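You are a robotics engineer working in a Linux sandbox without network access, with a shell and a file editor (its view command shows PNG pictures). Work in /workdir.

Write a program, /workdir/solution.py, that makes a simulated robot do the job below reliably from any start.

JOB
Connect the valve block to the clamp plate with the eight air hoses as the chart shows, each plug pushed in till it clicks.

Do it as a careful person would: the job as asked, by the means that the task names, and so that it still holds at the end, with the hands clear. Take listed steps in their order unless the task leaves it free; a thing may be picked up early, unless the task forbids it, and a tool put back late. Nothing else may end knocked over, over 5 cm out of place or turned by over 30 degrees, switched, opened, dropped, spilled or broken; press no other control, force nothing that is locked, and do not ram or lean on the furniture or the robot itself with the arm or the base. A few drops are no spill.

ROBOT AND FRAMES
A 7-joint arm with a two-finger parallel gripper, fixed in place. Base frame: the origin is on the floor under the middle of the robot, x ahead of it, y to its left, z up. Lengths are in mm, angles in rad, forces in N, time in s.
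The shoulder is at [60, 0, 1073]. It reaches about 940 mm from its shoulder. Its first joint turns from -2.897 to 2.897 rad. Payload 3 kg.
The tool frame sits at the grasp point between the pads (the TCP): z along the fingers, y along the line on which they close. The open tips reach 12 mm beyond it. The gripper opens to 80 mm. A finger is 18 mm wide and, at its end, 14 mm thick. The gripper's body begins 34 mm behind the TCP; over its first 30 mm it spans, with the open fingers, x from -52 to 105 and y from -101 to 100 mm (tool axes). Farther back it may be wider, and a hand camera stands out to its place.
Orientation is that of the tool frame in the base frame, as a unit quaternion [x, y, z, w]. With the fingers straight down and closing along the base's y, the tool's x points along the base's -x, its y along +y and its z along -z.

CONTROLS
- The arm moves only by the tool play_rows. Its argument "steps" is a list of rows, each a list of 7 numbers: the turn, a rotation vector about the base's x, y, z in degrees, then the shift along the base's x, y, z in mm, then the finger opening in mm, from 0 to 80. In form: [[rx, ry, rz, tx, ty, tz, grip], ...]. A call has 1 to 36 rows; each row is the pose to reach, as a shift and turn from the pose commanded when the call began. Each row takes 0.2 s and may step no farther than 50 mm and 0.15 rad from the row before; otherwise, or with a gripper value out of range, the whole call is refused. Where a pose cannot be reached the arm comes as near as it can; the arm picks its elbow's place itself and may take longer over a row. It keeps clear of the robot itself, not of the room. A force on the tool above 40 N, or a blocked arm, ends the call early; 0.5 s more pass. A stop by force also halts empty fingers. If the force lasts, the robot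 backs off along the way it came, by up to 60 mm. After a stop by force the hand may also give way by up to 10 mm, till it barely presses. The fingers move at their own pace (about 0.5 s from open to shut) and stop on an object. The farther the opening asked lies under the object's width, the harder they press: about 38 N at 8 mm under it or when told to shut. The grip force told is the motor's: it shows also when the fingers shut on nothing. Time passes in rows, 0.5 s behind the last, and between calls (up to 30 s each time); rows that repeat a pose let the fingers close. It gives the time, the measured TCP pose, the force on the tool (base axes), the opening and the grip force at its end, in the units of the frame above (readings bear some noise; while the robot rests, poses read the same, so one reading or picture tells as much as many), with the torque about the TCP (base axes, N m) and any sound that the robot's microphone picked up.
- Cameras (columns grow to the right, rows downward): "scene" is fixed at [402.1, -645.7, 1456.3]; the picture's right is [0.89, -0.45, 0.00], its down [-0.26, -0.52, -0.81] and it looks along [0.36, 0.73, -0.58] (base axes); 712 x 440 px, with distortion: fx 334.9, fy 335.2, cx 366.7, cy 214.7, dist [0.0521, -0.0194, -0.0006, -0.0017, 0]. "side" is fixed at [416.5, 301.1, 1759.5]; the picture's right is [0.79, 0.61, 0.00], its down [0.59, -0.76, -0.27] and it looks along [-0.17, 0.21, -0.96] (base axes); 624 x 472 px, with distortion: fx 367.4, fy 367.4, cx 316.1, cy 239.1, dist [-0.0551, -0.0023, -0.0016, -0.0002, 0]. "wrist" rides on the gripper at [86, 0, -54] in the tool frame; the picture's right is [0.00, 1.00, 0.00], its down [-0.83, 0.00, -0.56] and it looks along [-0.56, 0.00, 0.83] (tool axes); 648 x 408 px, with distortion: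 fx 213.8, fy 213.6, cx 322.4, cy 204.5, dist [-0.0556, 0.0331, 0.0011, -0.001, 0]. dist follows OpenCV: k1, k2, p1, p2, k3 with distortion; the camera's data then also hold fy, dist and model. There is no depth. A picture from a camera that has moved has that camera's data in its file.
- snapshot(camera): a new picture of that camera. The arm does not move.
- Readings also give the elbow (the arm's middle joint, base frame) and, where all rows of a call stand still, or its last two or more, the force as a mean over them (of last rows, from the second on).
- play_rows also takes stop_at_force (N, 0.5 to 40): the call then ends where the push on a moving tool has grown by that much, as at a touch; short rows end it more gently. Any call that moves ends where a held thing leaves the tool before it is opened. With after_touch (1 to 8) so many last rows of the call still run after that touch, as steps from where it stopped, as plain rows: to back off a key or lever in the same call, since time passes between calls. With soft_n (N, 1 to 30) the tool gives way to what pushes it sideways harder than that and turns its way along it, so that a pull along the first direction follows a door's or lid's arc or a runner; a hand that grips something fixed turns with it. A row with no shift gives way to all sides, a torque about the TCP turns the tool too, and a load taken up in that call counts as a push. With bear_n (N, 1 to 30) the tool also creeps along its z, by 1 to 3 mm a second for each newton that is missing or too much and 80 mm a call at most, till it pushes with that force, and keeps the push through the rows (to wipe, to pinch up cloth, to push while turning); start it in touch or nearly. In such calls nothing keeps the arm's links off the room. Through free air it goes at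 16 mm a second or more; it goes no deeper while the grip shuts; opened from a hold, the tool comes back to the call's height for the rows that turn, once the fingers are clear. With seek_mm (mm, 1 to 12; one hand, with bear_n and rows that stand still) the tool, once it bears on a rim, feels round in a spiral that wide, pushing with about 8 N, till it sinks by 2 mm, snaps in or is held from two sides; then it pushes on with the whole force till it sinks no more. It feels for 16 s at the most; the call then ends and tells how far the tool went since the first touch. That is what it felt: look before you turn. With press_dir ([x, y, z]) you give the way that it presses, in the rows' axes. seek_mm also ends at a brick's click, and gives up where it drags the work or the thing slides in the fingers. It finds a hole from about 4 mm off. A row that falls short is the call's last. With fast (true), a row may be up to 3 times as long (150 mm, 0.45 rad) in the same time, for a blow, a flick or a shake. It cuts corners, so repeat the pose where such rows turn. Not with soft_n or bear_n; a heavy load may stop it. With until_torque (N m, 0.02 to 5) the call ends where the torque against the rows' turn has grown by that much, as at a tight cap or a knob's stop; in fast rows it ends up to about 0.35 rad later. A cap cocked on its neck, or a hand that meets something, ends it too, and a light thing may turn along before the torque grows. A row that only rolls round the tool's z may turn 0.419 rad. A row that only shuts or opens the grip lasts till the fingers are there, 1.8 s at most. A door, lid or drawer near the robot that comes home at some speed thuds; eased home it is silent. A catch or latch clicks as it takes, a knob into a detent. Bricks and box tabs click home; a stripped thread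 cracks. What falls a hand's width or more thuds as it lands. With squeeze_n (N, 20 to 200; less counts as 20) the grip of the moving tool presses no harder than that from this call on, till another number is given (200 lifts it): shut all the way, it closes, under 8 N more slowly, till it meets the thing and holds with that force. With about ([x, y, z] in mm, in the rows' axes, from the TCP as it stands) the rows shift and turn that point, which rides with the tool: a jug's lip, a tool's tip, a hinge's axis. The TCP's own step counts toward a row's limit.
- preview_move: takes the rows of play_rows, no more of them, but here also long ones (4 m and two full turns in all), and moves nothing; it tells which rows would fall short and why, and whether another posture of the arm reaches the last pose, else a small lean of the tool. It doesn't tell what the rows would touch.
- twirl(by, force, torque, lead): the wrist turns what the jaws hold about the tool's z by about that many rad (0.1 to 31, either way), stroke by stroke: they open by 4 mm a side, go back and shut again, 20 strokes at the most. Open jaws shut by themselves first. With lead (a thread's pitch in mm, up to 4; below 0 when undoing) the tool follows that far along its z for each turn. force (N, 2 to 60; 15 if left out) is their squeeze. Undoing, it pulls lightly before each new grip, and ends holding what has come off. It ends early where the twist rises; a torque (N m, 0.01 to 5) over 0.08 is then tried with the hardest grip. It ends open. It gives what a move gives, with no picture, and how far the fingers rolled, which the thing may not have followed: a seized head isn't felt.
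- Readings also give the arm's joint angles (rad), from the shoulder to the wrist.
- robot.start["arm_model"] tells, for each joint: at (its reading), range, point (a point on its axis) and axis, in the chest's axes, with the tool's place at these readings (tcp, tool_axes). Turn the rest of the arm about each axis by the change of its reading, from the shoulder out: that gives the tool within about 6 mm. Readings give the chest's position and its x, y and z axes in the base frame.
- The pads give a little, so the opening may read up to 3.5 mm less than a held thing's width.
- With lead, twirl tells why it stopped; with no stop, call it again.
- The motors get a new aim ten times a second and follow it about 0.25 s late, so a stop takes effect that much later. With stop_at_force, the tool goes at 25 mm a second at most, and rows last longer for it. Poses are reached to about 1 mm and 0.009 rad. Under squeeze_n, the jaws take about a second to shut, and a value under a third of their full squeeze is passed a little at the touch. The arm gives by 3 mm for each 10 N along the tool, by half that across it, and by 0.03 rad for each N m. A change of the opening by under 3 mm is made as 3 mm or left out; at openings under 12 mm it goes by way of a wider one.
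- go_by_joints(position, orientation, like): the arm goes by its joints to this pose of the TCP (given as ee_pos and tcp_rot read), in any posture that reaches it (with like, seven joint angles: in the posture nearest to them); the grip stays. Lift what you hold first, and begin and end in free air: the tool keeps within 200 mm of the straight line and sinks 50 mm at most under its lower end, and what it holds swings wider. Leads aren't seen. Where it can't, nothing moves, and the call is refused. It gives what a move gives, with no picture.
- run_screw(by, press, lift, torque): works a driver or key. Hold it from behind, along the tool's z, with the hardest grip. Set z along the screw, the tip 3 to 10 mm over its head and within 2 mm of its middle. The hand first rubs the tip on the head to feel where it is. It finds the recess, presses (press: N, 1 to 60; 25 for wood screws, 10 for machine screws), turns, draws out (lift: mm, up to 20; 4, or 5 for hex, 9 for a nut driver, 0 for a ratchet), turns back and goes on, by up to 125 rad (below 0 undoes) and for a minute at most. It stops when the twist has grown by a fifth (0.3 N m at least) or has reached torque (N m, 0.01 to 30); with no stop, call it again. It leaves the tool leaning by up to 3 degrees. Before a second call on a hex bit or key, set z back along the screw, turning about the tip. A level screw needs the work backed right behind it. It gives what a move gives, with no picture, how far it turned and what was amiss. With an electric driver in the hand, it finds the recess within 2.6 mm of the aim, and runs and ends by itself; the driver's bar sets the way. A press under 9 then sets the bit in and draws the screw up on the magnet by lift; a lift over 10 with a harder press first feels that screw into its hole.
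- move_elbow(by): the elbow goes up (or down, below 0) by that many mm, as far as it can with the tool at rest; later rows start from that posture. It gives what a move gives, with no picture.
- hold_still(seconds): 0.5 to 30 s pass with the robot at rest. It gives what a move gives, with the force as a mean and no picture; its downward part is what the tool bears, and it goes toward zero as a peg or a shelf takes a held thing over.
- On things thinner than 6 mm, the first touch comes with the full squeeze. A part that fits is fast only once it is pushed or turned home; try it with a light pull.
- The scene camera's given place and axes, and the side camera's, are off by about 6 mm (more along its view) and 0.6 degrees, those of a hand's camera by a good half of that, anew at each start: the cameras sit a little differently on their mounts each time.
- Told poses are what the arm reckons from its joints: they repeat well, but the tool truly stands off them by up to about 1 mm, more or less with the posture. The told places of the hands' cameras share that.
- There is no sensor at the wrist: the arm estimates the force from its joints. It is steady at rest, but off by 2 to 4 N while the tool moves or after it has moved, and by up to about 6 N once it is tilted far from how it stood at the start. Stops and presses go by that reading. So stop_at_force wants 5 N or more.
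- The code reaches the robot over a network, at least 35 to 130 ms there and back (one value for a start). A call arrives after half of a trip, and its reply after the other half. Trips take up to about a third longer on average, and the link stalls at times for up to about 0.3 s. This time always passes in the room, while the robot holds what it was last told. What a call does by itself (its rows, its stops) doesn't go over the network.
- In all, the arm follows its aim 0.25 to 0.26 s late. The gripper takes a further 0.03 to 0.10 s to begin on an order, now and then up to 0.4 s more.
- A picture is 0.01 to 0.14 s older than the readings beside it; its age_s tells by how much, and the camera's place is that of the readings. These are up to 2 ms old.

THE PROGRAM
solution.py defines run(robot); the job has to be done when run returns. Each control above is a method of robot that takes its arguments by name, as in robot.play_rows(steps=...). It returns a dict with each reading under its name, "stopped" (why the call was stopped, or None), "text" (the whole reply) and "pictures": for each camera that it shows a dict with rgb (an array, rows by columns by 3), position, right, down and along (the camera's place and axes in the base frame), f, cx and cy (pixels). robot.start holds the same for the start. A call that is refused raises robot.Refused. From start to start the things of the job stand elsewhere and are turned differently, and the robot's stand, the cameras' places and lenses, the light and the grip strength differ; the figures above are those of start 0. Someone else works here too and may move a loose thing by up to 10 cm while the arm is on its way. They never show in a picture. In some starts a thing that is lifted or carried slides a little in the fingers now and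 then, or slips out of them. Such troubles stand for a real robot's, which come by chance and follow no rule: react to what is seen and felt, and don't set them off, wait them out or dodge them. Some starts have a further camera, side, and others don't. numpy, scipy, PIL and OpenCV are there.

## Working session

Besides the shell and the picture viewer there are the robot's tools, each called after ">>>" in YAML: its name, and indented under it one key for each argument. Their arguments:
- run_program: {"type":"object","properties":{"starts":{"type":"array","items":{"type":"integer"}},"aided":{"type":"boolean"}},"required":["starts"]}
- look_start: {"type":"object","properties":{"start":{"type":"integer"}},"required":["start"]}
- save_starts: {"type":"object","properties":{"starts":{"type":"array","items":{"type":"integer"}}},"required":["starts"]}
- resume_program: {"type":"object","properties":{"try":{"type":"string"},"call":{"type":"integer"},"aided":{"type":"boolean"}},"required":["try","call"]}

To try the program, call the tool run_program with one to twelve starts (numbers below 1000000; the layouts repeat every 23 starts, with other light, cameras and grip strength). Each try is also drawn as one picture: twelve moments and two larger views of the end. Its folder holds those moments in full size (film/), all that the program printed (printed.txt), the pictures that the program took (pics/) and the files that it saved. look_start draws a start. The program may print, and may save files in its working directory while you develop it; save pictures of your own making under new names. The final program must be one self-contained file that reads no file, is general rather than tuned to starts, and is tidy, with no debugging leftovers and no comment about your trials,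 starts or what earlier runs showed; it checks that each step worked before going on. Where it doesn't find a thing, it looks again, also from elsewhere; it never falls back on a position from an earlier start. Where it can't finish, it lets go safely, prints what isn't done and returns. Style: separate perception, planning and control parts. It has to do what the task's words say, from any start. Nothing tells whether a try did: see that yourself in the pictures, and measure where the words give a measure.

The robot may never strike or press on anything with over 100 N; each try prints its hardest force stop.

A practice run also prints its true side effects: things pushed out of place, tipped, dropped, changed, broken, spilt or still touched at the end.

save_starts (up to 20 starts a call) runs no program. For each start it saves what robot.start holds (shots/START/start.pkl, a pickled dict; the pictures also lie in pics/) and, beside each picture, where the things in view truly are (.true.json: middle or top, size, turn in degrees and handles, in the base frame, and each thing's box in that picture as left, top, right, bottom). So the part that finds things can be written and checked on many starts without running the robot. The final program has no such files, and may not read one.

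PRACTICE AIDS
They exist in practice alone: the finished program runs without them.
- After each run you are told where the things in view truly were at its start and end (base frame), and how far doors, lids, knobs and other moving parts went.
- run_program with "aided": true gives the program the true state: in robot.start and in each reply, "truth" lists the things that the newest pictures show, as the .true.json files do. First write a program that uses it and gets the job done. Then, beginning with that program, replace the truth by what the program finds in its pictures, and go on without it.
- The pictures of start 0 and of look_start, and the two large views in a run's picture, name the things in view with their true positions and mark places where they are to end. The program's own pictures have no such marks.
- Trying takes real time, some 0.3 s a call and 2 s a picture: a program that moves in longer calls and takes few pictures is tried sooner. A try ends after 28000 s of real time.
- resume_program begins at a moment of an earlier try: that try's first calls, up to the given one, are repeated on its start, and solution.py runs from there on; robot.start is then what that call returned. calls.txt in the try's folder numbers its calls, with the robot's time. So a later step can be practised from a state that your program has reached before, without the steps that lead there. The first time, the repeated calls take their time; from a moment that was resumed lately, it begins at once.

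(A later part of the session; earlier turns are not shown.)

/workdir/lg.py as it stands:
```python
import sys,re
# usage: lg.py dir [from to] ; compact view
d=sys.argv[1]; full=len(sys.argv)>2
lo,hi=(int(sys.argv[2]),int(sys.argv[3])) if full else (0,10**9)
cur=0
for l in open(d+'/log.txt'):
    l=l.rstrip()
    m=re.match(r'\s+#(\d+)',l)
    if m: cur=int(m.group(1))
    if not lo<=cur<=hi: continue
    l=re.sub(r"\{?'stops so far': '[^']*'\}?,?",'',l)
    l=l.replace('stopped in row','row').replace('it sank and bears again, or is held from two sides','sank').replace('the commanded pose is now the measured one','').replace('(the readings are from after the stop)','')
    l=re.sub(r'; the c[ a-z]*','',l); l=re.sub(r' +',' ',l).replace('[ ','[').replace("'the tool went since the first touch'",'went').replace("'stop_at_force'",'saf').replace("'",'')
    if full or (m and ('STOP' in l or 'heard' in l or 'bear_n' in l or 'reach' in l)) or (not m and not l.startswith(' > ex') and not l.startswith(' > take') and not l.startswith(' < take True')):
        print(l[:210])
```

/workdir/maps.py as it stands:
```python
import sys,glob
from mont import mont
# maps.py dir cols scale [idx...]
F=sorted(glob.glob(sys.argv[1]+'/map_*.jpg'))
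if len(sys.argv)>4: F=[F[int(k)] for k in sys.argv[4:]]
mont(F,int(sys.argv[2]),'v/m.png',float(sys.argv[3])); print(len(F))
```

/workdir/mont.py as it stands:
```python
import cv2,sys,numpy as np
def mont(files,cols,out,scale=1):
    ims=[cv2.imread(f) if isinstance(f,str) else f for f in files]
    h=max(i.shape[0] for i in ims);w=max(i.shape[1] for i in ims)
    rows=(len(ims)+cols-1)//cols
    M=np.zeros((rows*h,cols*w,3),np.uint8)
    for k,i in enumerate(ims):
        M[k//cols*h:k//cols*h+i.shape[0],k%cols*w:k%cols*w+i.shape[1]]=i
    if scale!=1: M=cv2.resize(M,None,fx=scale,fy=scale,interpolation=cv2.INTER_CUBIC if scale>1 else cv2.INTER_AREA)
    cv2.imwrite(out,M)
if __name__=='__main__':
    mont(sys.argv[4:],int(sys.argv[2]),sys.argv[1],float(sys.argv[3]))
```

>>> run_program:
  starts: [23,24,26,28,29,42]
  aided: true

```text
start 23: the program ran to its end; ended at 857 s after 453 calls; force stops 0; side effects: none; picture: runs/019_start23/film.png
truly, at the start (base frame, mm): blue air hose middle [271.0, 423.0, 744.0]; blue hose plug middle [11.0, 419.0, 747.0], turned -89.0 degrees; blue hose plug middle [531.0, 427.0, 747.0], turned -90.0 degrees; yellow air hose middle [280.0, 456.0, 744.0]; yellow hose plug middle [20.0, 456.0, 747.0], turned -92.0 degrees; yellow hose plug middle [540.0, 456.0, 747.0], turned -92.0 degrees; blue air hose middle [280.0, 484.0, 744.0]; blue hose plug middle [20.0, 484.0, 747.0], turned -95.0 degrees; blue hose plug middle [540.0, 484.0, 747.0], turned -107.0 degrees; yellow air hose middle [280.0, 512.0, 744.0]; yellow hose plug middle [20.0, 512.0, 747.0], turned -92.0 degrees; yellow hose plug middle [540.0, 512.0, 747.0], turned -92.0 degrees; blue air hose middle [280.0, 540.0, 744.0]; blue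 hose plug middle [20.0, 540.0, 747.0], turned -95.0 degrees; blue hose plug middle [540.0, 540.0, 747.0], turned -104.0 degrees; yellow air hose middle [356.0, 596.0, 747.0]
truly, at the end (base frame, mm): blue air hose middle [332.0, 555.0, 760.0]; blue hose plug middle [205.0, 679.0, 769.0], turned 13.0 degrees; blue hose plug middle [457.0, 680.0, 770.0], turned 12.0 degrees; yellow air hose middle [365.0, 555.0, 758.0]; yellow hose plug middle [239.0, 680.0, 770.0], turned 42.0 degrees; yellow hose plug middle [491.0, 679.0, 770.0], turned -19.0 degrees; blue air hose middle [197.0, 555.0, 757.0]; blue hose plug middle [69.0, 679.0, 769.0], turned 25.0 degrees; blue hose plug middle [321.0, 680.0, 770.0], turned 176.0 degrees; yellow air hose middle [229.0, 556.0, 755.0]; yellow hose plug middle [103.0, 680.0, 770.0], turned 114.0 degrees; yellow hose plug middle [355.0, 680.0, 770.0], turned 4.0 degrees; blue air hose middle [331.0, 590.0, 759.0]; blue hose plug middle [138.0, 680.0, 770.0], turned 9.0 degrees; blue hose plug middle [525.0, 680.0, 770.0], turned -42.0 degrees; yellow air hose middle [365.0, 589.0, 754.0]
All eight hoses are connected.

start 24: the program ran to its end; ended at 877 s after 443 calls; force stops 0; side effects: none; picture: runs/019_start24/film.png
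truly, at the start (base frame, mm): blue air hose middle [220.0, 413.0, 744.0]; blue hose plug middle [-40.0, 405.0, 747.0], turned -96.0 degrees; blue hose plug middle [480.0, 416.0, 747.0], turned -118.0 degrees; yellow air hose middle [230.0, 452.0, 744.0]; yellow hose plug middle [-30.0, 456.0, 747.0], turned -107.0 degrees; yellow hose plug middle [489.0, 438.0, 747.0], turned -103.0 degrees; blue air hose middle [230.0, 484.0, 744.0]; blue hose plug middle [-30.0, 484.0, 747.0], turned -98.0 degrees; blue hose plug middle [490.0, 484.0, 747.0], turned 108.0 degrees; yellow air hose middle [334.0, 623.0, 749.0]; yellow hose plug middle [79.0, 675.0, 748.0], turned -98.0 degrees; yellow hose plug middle [588.0, 572.0, 747.0], turned 82.0 degrees; blue air hose middle [223.0, 529.0, 744.0]; blue hose plug middle [-37.0, 536.0, 747.0], turned -97.0 degrees; blue hose plug middle [483.0, 526.0, 747.0], turned -93.0 degrees; yellow air hose middle [226.0, 545.0, 746.0]
truly, at the end (base frame, mm): blue air hose middle [282.0, 555.0, 760.0]; blue hose plug middle [155.0, 680.0, 770.0], turned -47.0 degrees; blue hose plug middle [407.0, 680.0, 770.0], turned -136.0 degrees; yellow air hose middle [313.0, 556.0, 757.0]; yellow hose plug middle [189.0, 680.0, 770.0], turned 167.0 degrees; yellow hose plug middle [441.0, 680.0, 770.0], turned -98.0 degrees; blue air hose middle [144.0, 556.0, 758.0]; blue hose plug middle [19.0, 680.0, 770.0], turned 40.0 degrees; blue hose plug middle [271.0, 680.0, 770.0], turned -16.0 degrees; yellow air hose middle [315.0, 592.0, 756.0]; yellow hose plug middle [121.0, 680.0, 770.0], turned -179.0 degrees; yellow hose plug middle [508.0, 680.0, 770.0], turned 179.0 degrees; blue air hose middle [281.0, 590.0, 759.0]; blue hose plug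 middle [87.0, 680.0, 770.0], turned 4.0 degrees; blue hose plug middle [474.0, 680.0, 770.0], turned -144.0 degrees; yellow air hose middle [178.0, 555.0, 753.0]
All eight hoses are connected.

start 26: the program ran to its end; ended at 1003 s after 518 calls; force stops 0; side effects: yellow2 hose a on the floor; yellow2 hose b on the floor; picture: runs/019_start26/film.png
truly, at the start (base frame, mm): blue air hose middle [430.0, 104.0, 744.0]; blue hose plug middle [246.0, 288.0, 747.0], turned -135.0 degrees; blue hose plug middle [614.0, -79.0, 747.0], turned -136.0 degrees; yellow air hose middle [450.0, 124.0, 744.0]; yellow hose plug middle [266.0, 308.0, 747.0], turned -137.0 degrees; yellow hose plug middle [634.0, -60.0, 747.0], turned -137.0 degrees; blue air hose middle [553.0, 71.0, 744.0]; blue hose plug middle [360.0, 244.0, 747.0], turned 41.0 degrees; blue hose plug middle [766.0, -76.0, 747.0], turned -122.0 degrees; yellow air hose middle [484.0, 160.0, 745.0]; yellow hose plug middle [305.0, 349.0, 747.0], turned 44.0 degrees; yellow hose plug middle [656.0, -34.0, 748.0], turned -132.0 degrees; blue air hose middle [509.0, 184.0, 744.0]; blue hose plug middle [325.0, 368.0, 747.0], turned -140.0 degrees; blue hose plug middle [693.0, 0.0, 747.0], turned -154.0 degrees; yellow air hose middle [717.0, 177.0, 768.0]
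truly, at the end (base frame, mm): blue air hose middle [557.0, 158.0, 757.0]; blue hose plug middle [555.0, 335.0, 770.0], turned 53.0 degrees; blue hose plug middle [733.0, 157.0, 770.0], turned -153.0 degrees; yellow air hose middle [484.0, 231.0, 759.0]; yellow hose plug middle [483.0, 408.0, 770.0], turned 10.0 degrees; yellow hose plug middle [661.0, 230.0, 770.0], turned -42.0 degrees; blue air hose middle [464.0, 252.0, 754.0]; blue hose plug middle [459.0, 432.0, 769.0], turned 47.0 degrees; blue hose plug middle [637.0, 254.0, 770.0], turned -161.0 degrees; yellow air hose middle [605.0, 160.0, 761.0]; yellow hose plug middle [531.0, 359.0, 770.0], turned 144.0 degrees; yellow hose plug middle [805.0, 86.0, 770.0], turned -41.0 degrees; blue air hose middle [581.0, 184.0, 757.0]; blue hose plug middle [507.0, 383.0, 770.0], turned -43.0 degrees; blue hose plug middle [781.0, 110.0, 770.0], turned -177.0 degrees; yellow air hose middle [453.0, -27.0, 6.0]
Not connected: valve 4 yellow to clamp C yellow.

start 28: the program ran to its end; ended at 1062 s after 569 calls; force stops 0; side effects: none; picture: runs/019_start28/film.png
truly, at the start (base frame, mm): blue air hose middle [326.0, -311.0, 746.0]; blue hose plug middle [396.0, -65.0, 748.0], turned 166.0 degrees; blue hose plug middle [318.0, -568.0, 747.0], turned 5.0 degrees; yellow air hose middle [343.0, -208.0, 744.0]; yellow hose plug middle [310.0, 49.0, 747.0], turned 173.0 degrees; yellow hose plug middle [341.0, -467.0, 747.0], turned 145.0 degrees; blue air hose middle [387.0, -292.0, 744.0]; blue hose plug middle [380.0, -32.0, 747.0], turned 79.0 degrees; blue hose plug middle [393.0, -552.0, 747.0], turned 144.0 degrees; yellow air hose middle [411.0, -230.0, 744.0]; yellow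 hose plug middle [412.0, 30.0, 747.0], turned 164.0 degrees; yellow hose plug middle [412.0, -490.0, 747.0], turned 163.0 degrees; blue air hose middle [498.0, -337.0, 747.0]; blue hose plug middle [425.0, -88.0, 747.0], turned -161.0 degrees; blue hose plug middle [543.0, -591.0, 747.0], turned 4.0 degrees; yellow air hose middle [463.0, -208.0, 744.0]
truly, at the end (base frame, mm): blue air hose middle [332.0, -315.0, 746.0]; blue hose plug middle [395.0, -66.0, 748.0], turned 164.0 degrees; blue hose plug middle [324.0, -573.0, 748.0], turned 3.0 degrees; yellow air hose middle [343.0, -208.0, 744.0]; yellow hose plug middle [310.0, 49.0, 747.0], turned 168.0 degrees; yellow hose plug middle [341.0, -467.0, 747.0], turned 147.0 degrees; blue air hose middle [386.0, -292.0, 744.0]; blue hose plug middle [377.0, -32.0, 748.0], turned 108.0 degrees; blue hose plug middle [393.0, -552.0, 748.0], turned 138.0 degrees; yellow air hose middle [456.0, -178.0, 755.0]; yellow hose plug middle [580.0, -53.0, 770.0], turned -63.0 degrees; yellow hose plug middle [580.0, -305.0, 770.0], turned 157.0 degrees; blue air hose middle [489.0, -282.0, 756.0]; blue hose plug middle [579.0, -88.0, 770.0], turned -88.0 degrees; blue hose plug middle [580.0, -474.0, 770.0], turned -92.0 degrees; yellow air hose middle [449.0, -288.0, 750.0]
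Not connected: valve 3 yellow to clamp D yellow.
Not connected: valve 2 blue to clamp A blue.
Not connected: valve 4 blue to clamp C blue.
Not connected: valve 4 yellow to clamp C yellow.

start 29: the program ran to its end; ended at 789 s after 428 calls; force stops 0; side effects: none; picture: runs/019_start29/film.png
truly, at the start (base frame, mm): blue air hose middle [353.0, 364.0, 744.0]; blue hose plug middle [94.0, 371.0, 747.0], turned -92.0 degrees; blue hose plug middle [613.0, 358.0, 747.0], turned -93.0 degrees; yellow air hose middle [380.0, 406.0, 744.0]; yellow hose plug middle [120.0, 406.0, 747.0], turned -92.0 degrees; yellow hose plug middle [640.0, 406.0, 747.0], turned -91.0 degrees; blue air hose middle [380.0, 434.0, 744.0]; blue hose plug middle [120.0, 434.0, 747.0], turned -90.0 degrees; blue hose plug middle [640.0, 434.0, 747.0], turned -91.0 degrees; yellow air hose middle [380.0, 462.0, 744.0]; yellow hose plug middle [120.0, 462.0, 747.0], turned -92.0 degrees; yellow hose plug middle [640.0, 462.0, 747.0], turned -91.0 degrees; blue air hose middle [380.0, 490.0, 744.0]; blue hose plug middle [120.0, 490.0, 747.0], turned -90.0 degrees; blue hose plug middle [640.0, 490.0, 747.0], turned -91.0 degrees; yellow air hose middle [380.0, 518.0, 744.0]
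truly, at the end (base frame, mm): blue air hose middle [432.0, 505.0, 759.0]; blue hose plug middle [305.0, 629.0, 770.0], turned -39.0 degrees; blue hose plug middle [557.0, 630.0, 770.0], turned -179.0 degrees; yellow air hose middle [465.0, 506.0, 757.0]; yellow hose plug middle [339.0, 630.0, 770.0], turned 0.0 degrees; yellow hose plug middle [591.0, 629.0, 770.0], turned -120.0 degrees; blue air hose middle [295.0, 505.0, 757.0]; blue hose plug middle [169.0, 630.0, 770.0], turned 54.0 degrees; blue hose plug middle [421.0, 630.0, 770.0], turned -5.0 degrees; yellow air hose middle [328.0, 506.0, 754.0]; yellow hose plug middle [203.0, 630.0, 770.0], turned 6.0 degrees; yellow hose plug middle [455.0, 630.0, 770.0], turned -2.0 degrees; blue air hose middle [430.0, 539.0, 757.0]; blue hose plug middle [237.0, 630.0, 770.0], turned 23.0 degrees; blue hose plug middle [624.0, 630.0, 770.0], turned -174.0 degrees; yellow air hose middle [465.0, 541.0, 755.0]
All eight hoses are connected.

start 42: the program ran to its end; ended at 1065 s after 560 calls; force stops 0; side effects: none; picture: runs/019_start42/film.png
truly, at the start (base frame, mm): blue air hose middle [296.0, 319.0, 744.0]; blue hose plug middle [36.0, 313.0, 747.0], turned -89.0 degrees; blue hose plug middle [556.0, 326.0, 747.0], turned -90.0 degrees; yellow air hose middle [280.0, 356.0, 744.0]; yellow hose plug middle [20.0, 356.0, 747.0], turned -92.0 degrees; yellow hose plug middle [540.0, 356.0, 747.0], turned -91.0 degrees; blue air hose middle [388.0, 477.0, 747.0]; blue hose plug middle [141.0, 420.0, 747.0], turned 113.0 degrees; blue hose plug middle [642.0, 456.0, 748.0], turned -100.0 degrees; yellow air hose middle [251.0, 405.0, 744.0]; yellow hose plug middle [-9.0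, 408.0, 747.0], turned -114.0 degrees; yellow hose plug middle [511.0, 402.0, 747.0], turned -101.0 degrees; blue air hose middle [280.0, 440.0, 744.0]; blue hose plug middle [20.0, 440.0, 747.0], turned -99.0 degrees; blue hose plug middle [540.0, 440.0, 747.0], turned -112.0 degrees; yellow air hose middle [280.0, 468.0, 744.0]
truly, at the end (base frame, mm): blue air hose middle [333.0, 455.0, 759.0]; blue hose plug middle [205.0, 580.0, 769.0], turned 6.0 degrees; blue hose plug middle [457.0, 580.0, 770.0], turned -6.0 degrees; yellow air hose middle [364.0, 456.0, 759.0]; yellow hose plug middle [239.0, 580.0, 770.0], turned -179.0 degrees; yellow hose plug middle [491.0, 580.0, 770.0], turned 92.0 degrees; blue air hose middle [332.0, 492.0, 757.0]; blue hose plug middle [138.0, 580.0, 770.0], turned -177.0 degrees; blue hose plug middle [525.0, 580.0, 770.0], turned 178.0 degrees; yellow air hose middle [227.0, 455.0, 757.0]; yellow hose plug middle [103.0, 580.0, 770.0], turned 6.0 degrees; yellow hose plug middle [355.0, 580.0, 770.0], turned 0.0 degrees; blue air hose middle [199.0, 456.0, 756.0]; blue hose plug middle [69.0, 580.0, 770.0], turned 2.0 degrees; blue hose plug middle [321.0, 580.0, 770.0], turned 155.0 degrees; yellow air hose middle [364.0, 489.0, 759.0]
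All eight hoses are connected.
```

```bash
cd /workdir; python3 sm.py runs/019_start{23,24,26,28,29,42} | cut -c1-170 | grep -v -E '^[0-9]+/p[0-9]+ n[0-9]+ \S+ g[0-9,]+ s0 OK[0-5]$'
```

```text
== runs/019_start23
20/p10 n0 y(9,-80,181).82>01 g24,38 s0 {seek} OK6
43/p14 n1 y(462,-72,-5).68>13 z9.1p-3.0 g2,2 X shift s-50 MISS
54/p17 n1 y(461,-72,-6).68>13 z10.2p-10.0 g2,2 X shift s-50 MISS
65/p20 n1 y(461,-72,-5).65>13 UNSEEN
72/p23 n1 b(9,-119,184).95>00 g19,38 s0 {seek} OK6
95/p27 n2 b(440,-102,9).93>12 g2,38 s0[-16. -16.] {seek} OK5
119/p31 n3 y(461,-77,-10).75>13 g3,38 s0[-15. -15.] {seek} OK5
143/p35 n4 y(131,-204,219).82>05 z13.p-3.5 g38,38 s0 {seek} OK9
170/p39 n5 y(599,-43,20).92>17 g38,38 rake
180/p42 n5 y(599,-64,20).91>17 z7.5p2.8 g38,38 shift s-50
195/p45 n5 y(593,-100,14).92>17 g38,38 s0 {seek} OK6
218/p49 n6 b(533,-151,3).95>16 g38,12 s0 {seek} OK6
241/p53 n7 b(103,-158,174).95>04 g9,26 s0[-9. -9.] OK4
264/p57 n8 y(25,-180,180).93>03 g13,38 s0 {seek} OK6
287/p61 n9 y(508,-151,16).81>11 g35,38 s0 {seek} OK5
309/p65 n10 b(533,-208,-1).94>10 g38,12 s0 {seek} OK6
332/p69 n11 b(-59,-194,165).93>02 g38,38 s0 {seek} OK5
354/p73 n12 y(533,-236,-1).79>15 g38,13 s0 {seek} OK6
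377/p77 n13 y(94,-188,165).88>07 g38,22 s0 {seek} OK6
400/p81 n14 b(524,-264,-0).94>14 g38,38 s0 {seek} OK6
423/p85 n15 b(76,-274,189).96>06 g38,38 s0 {seek} OK5
TRUTH 5/8 [[]]
== runs/019_start24
24/p12 n0 stray y(-20,-63,176).92>01 g38,38 s0 {seek} OK6
47/p16 n1 y(462,-80,-2).70>13 g38,6 s0[12. 12.] MISS
62/p21 n1 stray y(462,-71,5).78>13 g38,7 s0[11. 11.] MISS
74/p24 n1 y(461,-61,9).82>13 g38,8 s0[-20. -0.] {seek} OK6
99/p28 n2 b(533,-75,11).94>12 g38,36 s0 {seek} OK6
122/p32 n3 b(-30,-106,171).94>00 g38,38 s0 {seek} OK8
147/p36 n4 y(606,-152,354).81>17 g38,38 s0 {seek} OK8
193/p44 n6 b(526,-166,1).95>16 g38,28 s0 {seek} OK6
216/p48 n7 b(99,-172,177).95>04 g26,22 s0 {seek} OK6
239/p52 n8 y(13,-131,179).94>03 g38,34 s0 {seek} OK5
261/p56 n9 y(512,-227,329).68>11 z8.5p-4.6 g5,12 shift s-80
275/p59 n9 y(508,-158,341).83>11 z8.1p-3.6 g38,38 s0 {seek} OK5
297/p63 n10 b(26,-207,177).95>02 g12,38 s0 {seek} OK7
321/p67 n11 b(474,-211,1).95>10 g38,25 s0 {seek} OK6
344/p71 n12 y(26,-238,181).82>07 g32,38 s0 {seek} OK6
367/p75 n13 y(631,-187,9).93>15 g38,38 s0 {seek} OK6
390/p79 n14 b(523,-275,-1).94>14 g38,38 s0 {seek} OK5
412/p83 n15 b(82,-291,193).96>06 g38,38 s0 {seek} OK6
TRUTH 5/8 [[]]
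== runs/019_start26
24/p12 n0 stray y(618,-73,10).92>13 haul shift s-212
41/p15 n0 stray stray y(-38,-54,179).93>01 g38,38 s0 {seek} OK6
68/p21 n1 stray stray stray y(460,-56,21).78>13 g38,38 s-7 {seek} OK6
95/p27 n2 stray stray stray b(50,-110,177).94>00 g32,13 s4 OK4
120/p33 n3 stray stray b(429,-141,6).95>12 g38,4 s0[14. 14.] {seek} OK6
149/p39 n4 stray stray b(533,-154,1).95>16 g38,38 s0 {seek} OK6
176/p45 n5 stray stray stray b(106,-170,175).94>04 g20,38 s0 {seek} OK7
204/p51 n6 stray stray b(643,-220,350).94>10 g38,38 s0 ~thud, thud {seek} OK8
233/p57 n7 doubt0.01 stray stray b(19,-226,174).89>02 g2,2 X
244/p62 n7 stray stray b(20,-226,174).89>02 g2,2 X
255/p67 n7 stray stray y(467,-234,-7).91>17 z7.5p-2.2 g38,4 s0[14. 14.] {seek} OK8
286/p73 n8 doubt0.01 stray stray y(155,-223,181).94>05 g30,38 s0 {seek} OK6
313/p79 n9 stray stray b(30,-225,161).94>02 g10,38 shift s0
333/p84 n9 doubt0.01 stray stray b(30,-205,152).94>02 g26,38 s0 {seek} OK7
361/p90 n10 stray stray b(532,-263,2).95>14 g9,38 s4 {seek} OK6
388/p96 n11 stray stray b(74,-273,184).95>06 g38,13 s0 {seek} OK5
416/p102 n12 stray stray y(-9,-237,172).94>03 g38,38 s0 {seek} OK6
443/p108 n13 stray y(493,-250,-5).86>11 g38,38 s0 {seek} OK6
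470/p114 n14 stray y(341,-117,211).56>15 UNSEEN
478/p118 n14 none
484/p121 n14 stray y(331,-119,208).51>07 UNSEEN
492/p125 n14 stray y(333,-118,207).55>07 UNSEEN
500/p129 n14 stray y(342,-118,212).56>15 UNSEEN
508/p133 n14 stray y(332,-118,208).52>15 UNSEEN
516/p137 n14 none
TRUTH 5/8 [[]]
== runs/019_start28
20/p10 n0 y(-4,-91,180).87>01 g32,38 s0 {seek} OK7
44/p14 n1 y(465,-36,17).70>13 g38,26 rake
54/p17 n1 y(469,-62,7).73>13 g38,2 s0[-20. -0.] MISS
66/p20 n1 y(467,-50,12).70>13 g38,20 rake
76/p23 n1 b(591,-123,-7).93>12 g38,38 s0 {seek} OK6
99/p27 n2 doubt0.36 y(465,-52,15).72>13 g38,26 rake
109/p30 n2 doubt0.17 b(367,-125,318).64>00 UNSEEN
116/p33 n2 doubt0.57 y(469,-73,7).74>13 g38,4 s0[14. 14.] {seek} OK6
141/p37 n3 doubt0.62 b(275,-157,93).60>00 UNSEEN
145/p39 n3 doubt0.55 b(275,-157,92).61>00 UNSEEN haul shift s-296 MISS
154/p41 n3 doubt0.81 b(628,-56,19).90>16 g38,38 s0 {seek} OK6
177/p45 n4 doubt0.32 b(102,-170,184).92>04 g2,19 shift s-68
195/p50 n4 doubt0.03 b(22,-26,-17).81>00 z7.5p-13.3 g2,38 rake
208/p55 n4 b(155,-93,162).89>04 g14,38 s0 {seek} OK5
234/p61 n5 doubt0.22 b(22,-26,-19).81>00 z8.7p-14.1 g2,38 shift s-86 MISS
245/p64 n5 doubt0.06 b(367,-130,247).65>00 z7.5p-12.1 g2,2 X shift s-8 MISS
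257/p67 n5 doubt0.04 b(367,-128,287).59>00 UNSEEN haul shift s-266 MISS
268/p70 n5 doubt0.54 y(512,-133,3).73>17 REACH g38,36 s0 REACH REACH REACH REACH REACH REACH REACH {seek} REACH FAIL4 REACH REACH REACH REACH REACH REACH REACH {seek} REA
306/p77 n5 y(534,-126,11).86>17 REACH REACH z15.9p-15.9 g38,38 s0 REACH REACH REACH REACH REACH REACH REACH MISS
323/p82 n5 y(30,-137,174).90>05 g26,38 s0 {seek} OK5
349/p88 n6 y(568,-104,26).88>17 REACH REACH z7.5p-10.2 g38,38 s0 REACH REACH REACH REACH REACH REACH REACH MISS
366/p93 n6 b(26,-31,143).76>00 g38,2 shift s-56
380/p96 n6 y(569,-108,24).89>17 REACH REACH z7.5p-5.8 g38,38 s-7 REACH REACH REACH REACH REACH REACH REACH MISS
393/p99 n6 b(-17,-81,147).89>00 g38,38 s0 {seek} OK6
416/p103 n7 y(568,-108,24).90>17 REACH REACH z7.5p-4.6 g38,38 shift s-8 REACH REACH REACH REACH REACH REACH REACH MISS
429/p106 n7 y(568,-109,24).88>17 REACH REACH z9.2p-5.3 g38,38 shift s-26 REACH REACH REACH REACH REACH REACH REACH MISS
442/p109 n7 y(568,-109,24).91>17 REACH REACH z7.5p-4.4 g38,38 shift s-62 REACH REACH
457/p112 n7 y(574,-124,18).89>17 REACH REACH z20.3p-14.0 g38,38 s0 REACH REACH REACH REACH REACH REACH REACH MISS
470/p115 n7 y(24,-179,180).85>03 g38,38 s0 {seek} OK6
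493/p119 n8 y(574,-125,18).88>17 REACH REACH z10.p-6.6 g38,38 s0 REACH REACH REACH REACH REACH REACH REACH MISS
506/p122 n8 y(517,-188,3).74>11 REACH g32,4 s0[14. 14.] {seek} OK6
531/p126 n9 y(574,-124,18).90>17 REACH REACH z7.6p-5.3 g38,38 shift s0 REACH REACH REACH REACH REACH REACH REACH MISS
544/p129 n9 y(574,-124,18).84>17 REACH REACH g38,38 shift s-26 REACH REACH REACH REACH REACH REACH REACH MISS
557/p132 n9 y(574,-125,17).91>17 REACH REACH z7.5p-6.1 g38,38 shift s-62 REACH REACH REACH REACH MISS
TRUTH 2/8 [[(115, -197, 7), (622, -269, 7)], [(0, -282, 6), (516, -251, 6)], [(81, -215, 7), (601, -200, 7)], []]
== runs/019_start29
20/p10 n0 y(18,-30,179).86>01 g38,38 rake
30/p13 n0 y(20,-67,190).91>01 g13,38 s0 {seek} OK6
53/p17 n1 y(453,-53,22).77>13 g38,32 s-7 {seek} OK8
78/p21 n2 b(533,-96,-1).93>12 g38,12 s0 {seek} OK6
101/p25 n3 b(-37,-112,180).93>00 g38,38 s0 {seek} OK6
124/p29 n4 y(532,-126,-1).76>17 g38,11 s0[7. 7.] {seek} OK5
148/p33 n5 y(130,-139,175).89>05 g2,4 s0[34. 14.] OK6
174/p37 n6 b(537,-154,-1).94>16 g38,10 shift s-26
188/p40 n6 b(538,-135,3).93>16 g33,29 s0 {seek} OK5
210/p44 n7 b(101,-173,177).94>04 g2,38 s0[-16. -16.] {seek} OK6
236/p48 n8 y(26,-180,178).91>03 g12,38 s0 {seek} OK6
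259/p52 n9 y(517,-180,5).75>11 g38,13 s0 {seek} OK6
282/p56 n10 b(24,-210,181).94>02 g11,38 s0[-7. -7.] {seek} OK6
307/p60 n11 b(470,-202,5).95>10 g38,21 s0 {seek} OK6
330/p64 n12 y(533,-236,-1).78>15 g38,34 s0 {seek} OK5
352/p68 n13 y(95,-248,184).90>07 g16,38 s0 {seek} OK6
375/p72 n14 b(507,-284,-2).94>14 g38,38 s0 {seek} OK6
398/p76 n15 b(67,-259,187).95>06 g38,38 s0 {seek} OK5 REACH
TRUTH 5/8 [[]]
== runs/019_start42
20/p10 n0 y(57,-63,189).78>01 g26,38 s0 {seek} OK6
43/p14 n1 y(457,-49,20).77>13 g38,8 rake
53/p17 n1 y(462,-69,10).81>13 g38,2 shift s-32 MISS
64/p20 n1 y(460,-55,17).78>13 g38,12 rake
74/p23 n1 b(-30,-66,165).92>00 g38,38 s0 {seek} OK6
97/p27 n2 b(439,-91,14).86>12 z8.6p-2.8 g2,2 X
104/p30 n2 y(463,-72,13).79>13 g38,2 nudge
114/p33 n2 y(463,-73,12).72>13 z7.9p-2.3 g38,2 shift s16
132/p38 n2 stray y(402,-62,27).82>13 g38,22 s0 {seek} OK6
155/p42 n3 b(413,-98,31).86>12 z8.4p-2.5 g8,2 s0[-30. -10.] MISS
167/p45 n3 b(412,-103,25).86>12 z9.9p-4.8 g8,2 s0[-30. -10.] {seek} OK6
193/p49 n4 b(628,-78,9).94>16 g38,38 s0 {seek} OK8
218/p53 n5 b(121,-173,206).92>04 z8.p-2.9 g4,2 X s-4[-32. -12.] {seek} OK8
246/p57 n6 y(525,-129,11).82>17 g38,16 s0 {seek} OK6
269/p61 n7 y(128,-134,172).81>05 z7.5p2.2 g2,2 X
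276/p64 n7 y(128,-134,172).77>05 z7.5p3.4 g2,2 X
283/p67 n7 b(46,-134,174).94>02 g38,16 s0 SLIP
295/p70 n7 b(552,-153,6).95>10 g38,38 s0 {seek} OK6
318/p74 n8 b(-60,-107,149).92>02 g38,38 s0 {seek} OK6
341/p78 n9 y(131,-135,173).80>05 g28,2 shift s0
361/p83 n9 y(200,-112,154).81>05 z7.5p-5.6 g2,2 X shift s-86
376/p86 n9 y(225,-64,140).86>05 z10.7p-11.6 g38,38 s0 {seek} OK6
399/p90 n10 y(1,-185,178).89>03 g36,38 s0 {seek} OK6
422/p94 n11 y(504,-227,21).58>11 g38,2 s0[16. 16.] MISS
434/p97 n11 y(500,-205,5).82>11 g38,8 s0[10. 10.] {seek} OK6
461/p101 n12 y(532,-209,5).77>15 g38,38 s0 {seek} OK6
484/p105 n13 y(93,-242,185).82>07 z7.5p2.6 g24,38 s0 {seek} OK5
506/p109 n14 b(549,-266,1).95>14 g38,38 s0 {seek} OK6
529/p113 n15 b(73,-267,188).96>06 g38,38 s0 {seek} OK6
TRUTH 5/8 [[]]
```

```bash
cd /workdir && python3 lg.py runs/019_start29 40 52 | cut -c1-230; python3 lg.py runs/019_start29 88 99 | cut -c1-230;  python3 lg.py runs/019_start23 253 262 | cut -c1-230; grep -h -E "^seat|^NOTE (far|close)" runs/019_start*/log.txt | awk '{print $3,$4,$5}' | sort | awk '{a[$1]=a[$1]" "$2"/"$3} END{for(k in a) print k,a[k]}' | sort
```

```text
 #40 74s n3 ([33.9 -40.7 53.9] y90.2 p-0.0 r0.0) F [-0. -0. -1.] o 13.8 27.8
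 #41 76s n5 ([33.8 -33.5 36.2] y90.1 p-0.0 r0.0) F [-1. 0. -1.] o 13.8 28.1 {saf: 12.0}
 #42 78s n6 ([33.4 -26.3 36.2] y90.2 p-0.0 r0.0) F [-2. 1. -3.] o 13.8 28.2 {saf: 7.0} STOP row 6: the force on the tool changed by as much as was asked
 #43 79s n2 ([33.3 -29.6 36.4] y90.0 p-0.2 r0.0) F [-3. -1. -2.] o 13.8 28.4
NOTE seek
 #44 89s n2 ([33.4 -23.5 36.5] y90.2 p-0.9 r-1.2) F [-2. -1. -0.] o 13.9 27.7 {bear_n: 9.0, seek_mm: 4.0} STOP row 2: sank{went: [0.1, 4.3, 0.1]}
 #45 90s n3 ([33.2 -23.3 36.2] y89.9 p0.3 r0.2) F [-2. -9. 0.] o 13.9 27.9
 #46 92s n3 ([33.2 -22.9 36.2] y89.9 p0.2 r0.2) F [-2. -13. 2.] o 13.8 27.7
 #47 93s n3 ([33.2 -22.2 35.9] y89.9 p-0.0 r0.2) F [-1. -18. 3.] o 13.8 27.7
 #48 94s n3 ([33. -18.4 36. ] y89.9 p0.1 r0.2) F [-3. -10. -0.] o 13.8 28.2 {heard: snap}
 #49 95s n2 ([33. -18.4 36. ] y90.0 p0.1 r0.2) F [-2. -0. 0.] o 13.8 27.8
 < insert True
 #50 96s n2 ([33. -18.3 36. ] y90.0 p0.1 r0.2) F [-1. 0. -0.] o 20.8 0.1
 #51 98s n5 ([33.4 -18.2 94.8] y90.0 p0.1 r0.2) F [-0. 0. -2.] o 20.8 0.0
 < plug_in True
 #52 101s n8 ([280. -111.9 245.1] y89.9 p-15.1 r-0.0) F [0. -0. -1.] o 80.0 0.0
 #88 173s n3 ([387.6 -40.3 53.8] y89.9 p-0.3 r-0.0) F [0. 0. -2.] o 14.0 28.0
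 #89 174s n5 ([387.8 -33.3 36.7] y89.9 p-0.3 r-0.0) F [0. 1. -1.] o 14.0 27.9 {saf: 12.0}
 #90 176s n5 ([387.6 -28.8 36. ] y89.9 p-0.3 r-0.0) F [-0. 0. -1.] o 14.0 28.3 {saf: 7.0} STOP row 5: the force on the tool changed by as much as was asked
 #91 177s n2 ([388.3 -30.8 37.1] y89.9 p0.2 r0.2) F [2. 1. -2.] o 14.0 28.0
NOTE seek
 #92 182s n2 ([386.6 -22.7 36.4] y89.6 p-0.2 r-0.2) F [1. -1. -2.] o 14.0 28.4 {bear_n: 9.0, seek_mm: 4.0} STOP row 2: sank{went: [-2.1, 6.3, 0.4]}
 #93 183s n3 ([386.9 -22.7 36.1] y90.0 p0.4 r0.2) F [-2. -8. 1.] o 14.0 28.6
 #94 184s n3 ([386.9 -22.3 36.2] y90.0 p0.3 r0.3) F [-3. -12. 0.] o 14.0 27.5
 #95 186s n3 ([387.1 -21.4 36.5] y89.9 p0.2 r0.3) F [-2. -16. 0.] o 14.0 28.3
 #96 187s n3 ([386.9 -17.4 36.3] y89.7 p0.2 r0.1) F [2. -8. 0.] o 14.0 28.0 {heard: snap}
 #97 188s n2 ([386.9 -17.4 36.3] y89.9 p0.2 r0.1) F [-0. -0. -0.] o 14.0 27.5
 < insert True
 #98 189s n2 ([387. -17.4 36.3] y89.9 p0.2 r0.1) F [-0. 1. 0.] o 21.0 0.0
 #99 191s n5 ([387.2 -17.5 95.3] y89.9 p0.2 r0.1) F [1. 1. -1.] o 21.0 0.1
 < plug_in True
 #253 489s n3 ([136. -40. 52.8] y90.2 p0.1 r0.2) F [-1. -0. -2.] o 14.0 30.2
 #254 490s n5 ([135.7 -33.7 35.3] y90.2 p0.1 r0.2) F [-2. -0. -0.] o 14.0 29.9 {saf: 12.0}
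 #255 492s n5 ([136.9 -24.3 34.9] y90.0 p0.0 r0.2) F [0. -4. -0.] o 14.0 30.2 {saf: 7.0}
 #256 493s n3 ([136.8 -23.2 34.7] y90.0 p0.6 r-0.2) F [1. -5. 1.] o 14.0 30.0
 #257 494s n3 ([136.9 -21. 34.5] y90.0 p0.6 r-0.2) F [0. -7. 1.] o 14.0 30.3
 #258 495s n3 ([137.1 -19.6 34.6] y90.1 p0.5 r-0.0) F [-1. -13. 1.] o 14.0 29.5
 #259 497s n3 ([137.1 -15.4 34.6] y90.1 p0.6 r-0.0) F [-2. -9. -1.] o 14.0 29.5 {heard: snap}
 #260 498s n2 ([137.1 -15.4 34.5] y90.0 p0.9 r-0.1) F [-1. -1. -2.] o 14.0 30.3
 < insert True
 #261 498s n2 ([137.1 -15.4 34.5] y90.0 p0.9 r-0.1) F [-1. -0. -2.] o 21.1 0.1
 #262 500s n5 ([137.1 -15.6 94.6] y90.0 p0.9 r-0.1) F [-0. 0. 0.] o 21.1 0.0
 < plug_in True
x-0  -0.0/m0.96 -0.2/m0.95 -0.3/m0.96 0.2/m0.96
x102  -0.8/m0.86 -0.8/m0.89 -0.9/m0.86 0.1/m0.85
x136  -0.2/m0.96 -0.3/m0.95 -0.3/m0.96 0.0/m0.96
x170  -0.4/m0.84 -0.4/m0.86 -0.4/m0.87 -0.6/m0.84
x204  -0.4/m0.96 0.1/m0.95 0.4/m0.95 0.5/m0.95
x238  -0.6/m0.87 -0.8/m0.86 -0.8/m0.87 -1.0/m0.86
x320  -0.6/m0.93 -1.0/m0.93 0.1/m0.95 0.3/m0.94
x34  -0.4/m0.85 -0.5/m0.85 -0.6/m0.85 -0.7/m0.85
x354  -0.8/m0.85 -1.2/m0.80 0.0/m0.86 0.4/m0.85
x388  -0.4/m0.92 0.1/m0.91 0.1/m0.94 0.3/m0.93
x422  -0.1/m0.85 -0.9/m0.82 -0.9/m0.86 0.1/m0.82
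x456  -0.2/m0.92 -0.5/m0.93 -0.9/m0.93 0.9/m0.94
x490  -0.6/m0.88 0.0/m0.83 0.2/m0.82 0.2/m0.85
x524  -0.1/m0.91 -0.3/m0.92 -0.4/m0.94 0.6/m0.92
x558  -0.4/m0.84 -0.4/m0.87 0.1/m0.78 0.1/m0.79
x68  -0.1/m0.96 -0.4/m0.96 -0.5/m0.96 0.7/m0.95
```

```bash
cd /workdir && python3 maps.py runs/019_start26 3 0.7 0 1 2 3 4 5 6 7 8 && python3 lg.py runs/019_start26 24 42 | cut -c1-220; grep -n thud runs/019_start26/log.txt | cut -c1-200
```

```text
9
 #24 pic 12
SURVEY call 24 pic 12 wall 42 seated []
 Hose[<y [617.7 -72.8 7.5] y10 p0.0 m0.92> port None stray doubt 0.00]
TASK [<y [617.7 -72.8 7.5] y10 p0.0 m0.92>, [1, 3]]
 > haul [Grasp([412.3 -64. 13.9] y-41.5 p0.0 r3.0) o17.7 s-212 c3.0 , <y [617.7 -72.8 7.5] y10 p0.0 m0.92>, [163.1 -176. 0. ]]
 #25 44s n20 ([411.6 -64.3 95.6] y-41.6 p0.1 r3.2) F [-0. 1. -0.] o 17.5 0.2
 > shift [Grasp([412.3 -64. 13.9] y-41.5 p0.0 r3.0) o17.7 s-212 c3.0 , <y [617.7 -72.8 7.5] y10 p0.0 m0.92>, <y [780.8 -248.8 7.5] y10 p0.0 m0.92>, 0.0]
 > take [Grasp([412.3 -64. 13.9] y-41.5 p0.0 r3.0) o17.7 s-212 c3.0 , <y [617.7 -72.8 7.5] y10 p0.0 m0.92>, 11.8]
 #26 46s n5 ([411. -65.6 39.5] y-41.6 p0.1 r3.2) F [-0. 1. 0.] o 17.5 0.1
 #27 48s n7 ([411.8 -64.4 13.6] y-41.6 p0.1 r3.2) F [-1. 2. 1.] o 17.5 0.1 {saf: 10.0}
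 #28 49s n2 ([411.8 -64.4 13.6] y-41.6 p0.1 r3.2) F [-1. 2. 1.] o 5.0 42.5
 < take True
 #29 54s n21 ([434.8 -101.6 60. ] y-41.6 p0.1 r3.2) F [-1. 3. -1.] o 5.0 41.1 {saf: 15.0}
 #30 58s n20 ([504.4 -170.9 60.3] y-41.6 p0.1 r3.2) F [-1. 1. -0.] o 5.0 42.1 {saf: 15.0}
 #31 63s n20 ([575.2 -240.4 60.2] y-41.6 p0.1 r3.2) F [-1. 2. 1.] o 5.0 42.0 {saf: 15.0}
 #32 64s n3 ([574.9 -240.4 35.8] y-41.6 p0.1 r3.2) F [-0. 1. -1.] o 5.0 42.2
 #33 66s n6 ([575.2 -240. 14.7] y-41.4 p0.1 r3.2) F [-2. 2. 0.] o 5.0 41.9 {saf: 6.0}
 #34 67s n2 ([575.3 -240.2 14.8] y-41.6 p0.1 r3.2) F [-2. 2. -0.] o 12.0 0.4
 #35 68s n6 ([572.8 -242.6 95. ] y-41.5 p0.1 r0.1) F [-1. 2. 0.] o 12.0 0.2
 < shift True
 < haul None
 #36 73s n20 ([279.6 -113.4 245.8] y90.1 p-14.9 r-0.0) F [-1. 1. -0.] o 79.5 0.0
 #37 pic 13
 #38 78s n6 ([69.4 -109.7 186.7] y89.8 p-14.1 r0.1) F [-0. 1. 0.] o 79.5 0.1
 #39 pic 14
 #40 81s n11 ([489.9 -109.9 186.6] y90.0 p-13.9 r0.1) F [-0. 1. 1.] o 79.5 0.0
 #41 pic 15
SURVEY call 41 pic 15 wall 107 seated []
 Hose[<y [25. -235.4 7.5] y179 p0.0 m0.84> <y [468.3 -196.9 7.5] y93 p0.0 m0.85> port None doubt 0.84]
 Hose[<y [531.4 -217.3 7.5] y354 p0.0 m0.76> port None stray doubt 0.27]
 Hose[<y [531.9 -231.8 7.5] y8 p0.0 m0.58> port None stray doubt 0.84]
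TASK [<y [-38.4 -53.7 7.5] y179 p0.0 m0.93>, [0, 1]]
 > examine [<y [-38.4 -53.7 7.5] y179 p0.0 m0.93>, _]
 #42 90s n15 ([-83.2 -53.4 95.7] y179.3 p-14.7 r0.0) F [-0. 2. -1.] o 49.5 0.0
328:    #212 396s n21 ([319.3 -58.3  72.5] y89.9 p-0.3 r0.1) F [-0.  1. -0.] o 13.8 42.3   {'heard': 'thud, thud'}
```

View /workdir/v/m.png

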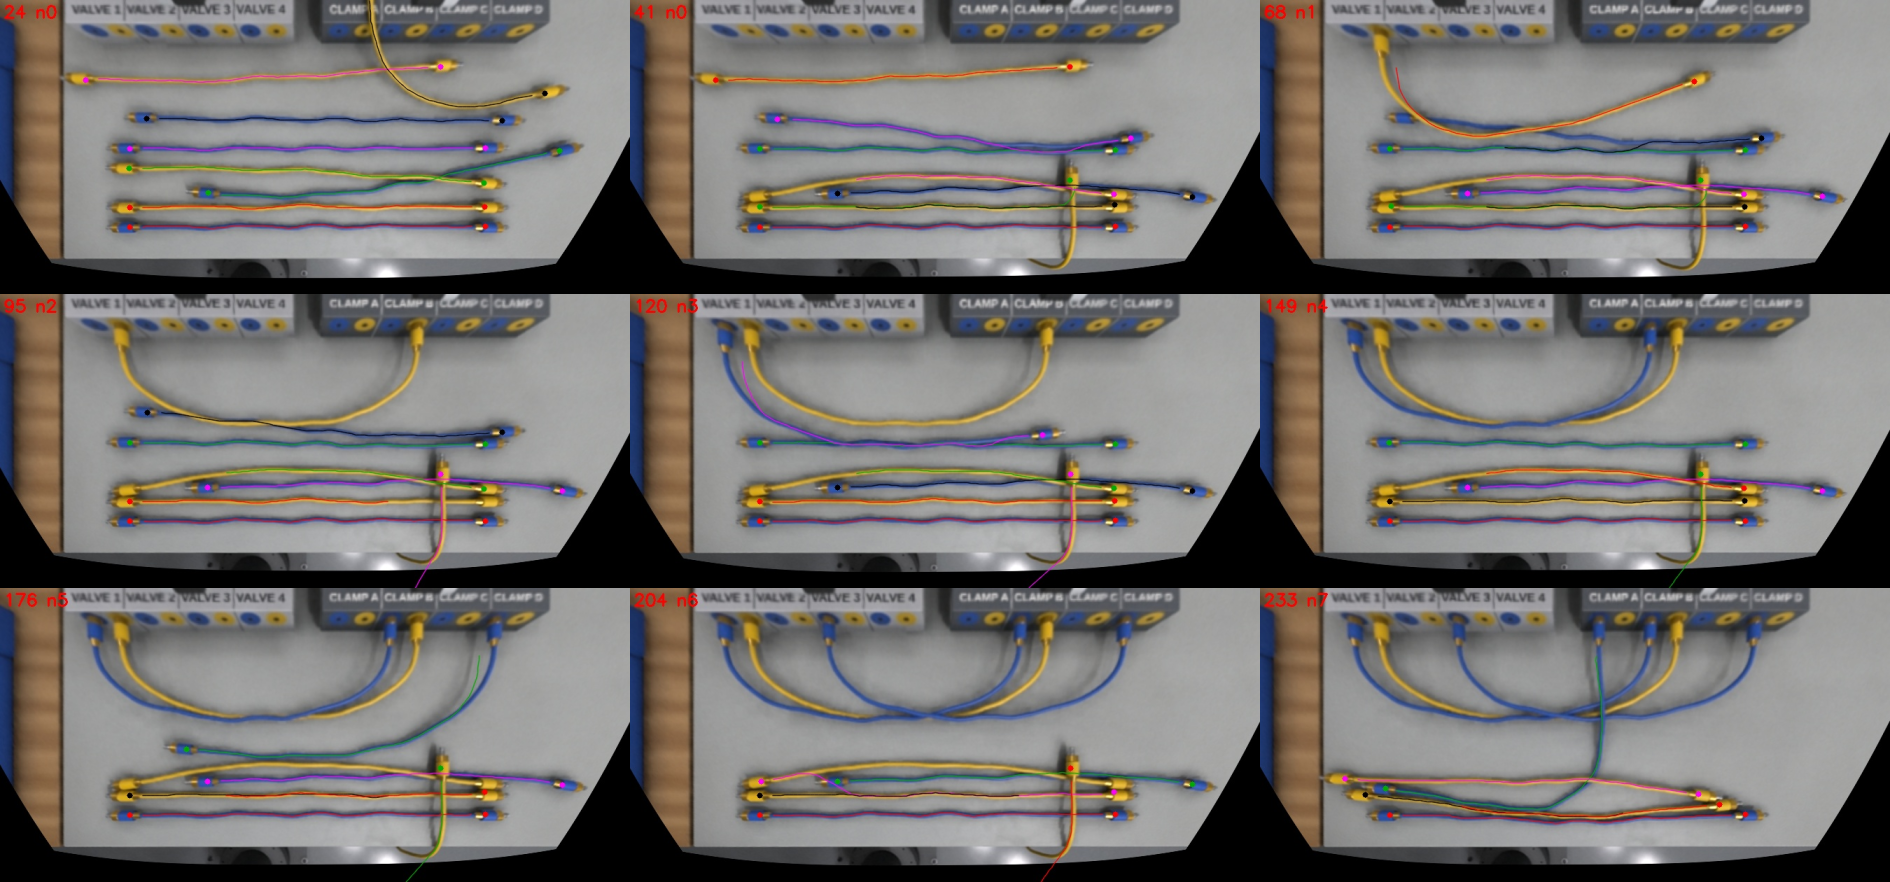

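```bash
cd /workdir && python3 maps.py runs/019_start28 3 0.7 0 1 4 5 6 8 11 12 14 18 19 33 && python3 lg.py runs/019_start28 268 284 | cut -c1-330
```

```text
12
 #268 pic 70
SURVEY call 268 pic 70 wall 586 seated [(0, 1), (0, 4), (1, 2), (1, 3), (1, 6)]
 Hose[<b [367.6 -127.9 7.5] y287 p0.0 m0.58> port (1, 2) doubt 0.54]
TASK [<y [511.9 -133.2 7.5] y3 p0.0 m0.73>, [1, 7]]
 > examine [<y [511.9 -133.2 7.5] y3 p0.0 m0.73>, _]
 #269 545s n14 ([458.4 -123. 146.8] y33.8 p-14.9 r-0.1) F [-1. 2. 1.] o 50.0 0.0 {out of reach, approached as far as the arm can: row 9 (row 9: joint 1 at its end (1 is at the shoulder); short by 14.0}
 #270 pic 71
 #271 547s n6 ([512. -133.9 75.9] y3.0 p0.2 r0.3) F [-2. 2. 1.] o 50.0 0.0
 #272 pic 72
 < examine [<y [512.1 -133.3 7.5] y3 p0.0 m0.83>, _]
 gaps [37.5 36.5] [37.5 37. ] crossed False
 > plug_in [Grasp([512.1 -133.3 13. ] y3.3 p0.0 r0.0) o24.0 s0 c0.0 , <y [512.1 -133.3 7.5] y3 p0.0 m0.83>, [1, 7], 0.0]
 > take [Grasp([512.1 -133.3 13. ] y3.3 p0.0 r0.0) o24.0 s0 c0.0 , <y [512.1 -133.3 7.5] y3 p0.0 m0.83>]
 #273 549s n4 ([512. -133.5 39.1] y3.6 p0.1 r0.2) F [1. 1. 0.] o 24.1 0.0
 #274 551s n7 ([511.1 -133.5 14. ] y3.6 p0.1 r0.2) F [-1. 2. 0.] o 24.1 0.0 {saf: 10.0}
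 #275 553s n2 ([510.2 -133.5 14.2] y3.6 p0.1 r0.2) F [-0. 2. 1.] o 13.9 30.1
 < take True
 #276 555s n19 ([512. -115.8 66.7] y25.3 p0.4 r0.2) F [-2. 2. -1.] o 13.6 30.2 {out of reach, approached as far as the arm can: row 8 (row 8: joint 1, 2 at its end (1 is at the shoulder); short by 5}
 #277 pic 73
 < check_hold Hold [-2.6 0. 7. ] p-0.6 [Hold [-1.9 -0. 6.7] p0.1]
 > insert [Hold [-1.9 -0. 6.7] p0.1, [1, 7], 4.0]
 #278 556s n11 ([511.8 -115.7 66.5] y25.7 p0.5 r0.2) F [-2. 3. -1.] o 13.6 29.9 {out of reach, approached as far as the arm can: row 1 (row 1: joint 1, 2 at its end (1 is at the shoulder); short by 8}
 #279 557s n20 ([512. -114.5 66.5] y26.2 p0.5 r0.2) F [-0. 3. -1.] o 13.6 29.8 {saf: 12.0} {out of reach, approached as far as the arm can: row 1 (row 1: joint 1, 2 at its end (1 is at the shoulder); short by 4
 #280 558s n18 ([512. -113.4 65.2] y27.7 p0.6 r0.2) F [-2. 1. 1.] o 13.6 30.3 {saf: 7.0} {out of reach, approached as far as the arm can: row 3 (row 3: joint 1, 2 at its end (1 is at the shoulder); short by 4}
 #281 559s n18 ([512.3 -111.7 65.1] y29.2 p0.6 r0.2) F [-3. 1. -1.] o 13.6 29.7 {saf: 7.0} {out of reach, approached as far as the arm can: row 3 (row 3: joint 1, 2 at its end (1 is at the shoulder); short by 4
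 #282 560s n17 ([512.1 -108.9 64.3] y30.6 p0.6 r0.1) F [-1. 2. -1.] o 13.6 30.1 {saf: 7.0} {out of reach, approached as far as the arm can: row 3 (row 3: joint 1, 2 at its end (1 is at the shoulder); short by 4
 #283 561s n12 ([511.8 -109.2 63.9] y31.1 p0.6 r0.1) F [-1. 1. -1.] o 13.6 30.1 {out of reach, approached as far as the arm can: row 1 (row 1: joint 1, 2 at its end (1 is at the shoulder); short by 5}
NOTE seek
 #284 574s n2 ([511.7 -105.3 64.2] y31.4 p0.8 r-0.1) F [-1. -0. 0.] o 13.6 30.2 {bear_n: 9.0, seek_mm: 4.0} {out of reach, approached as far as the arm can: row 2 (row 2: joint 1, 2 at its end (1 is at the shou
```

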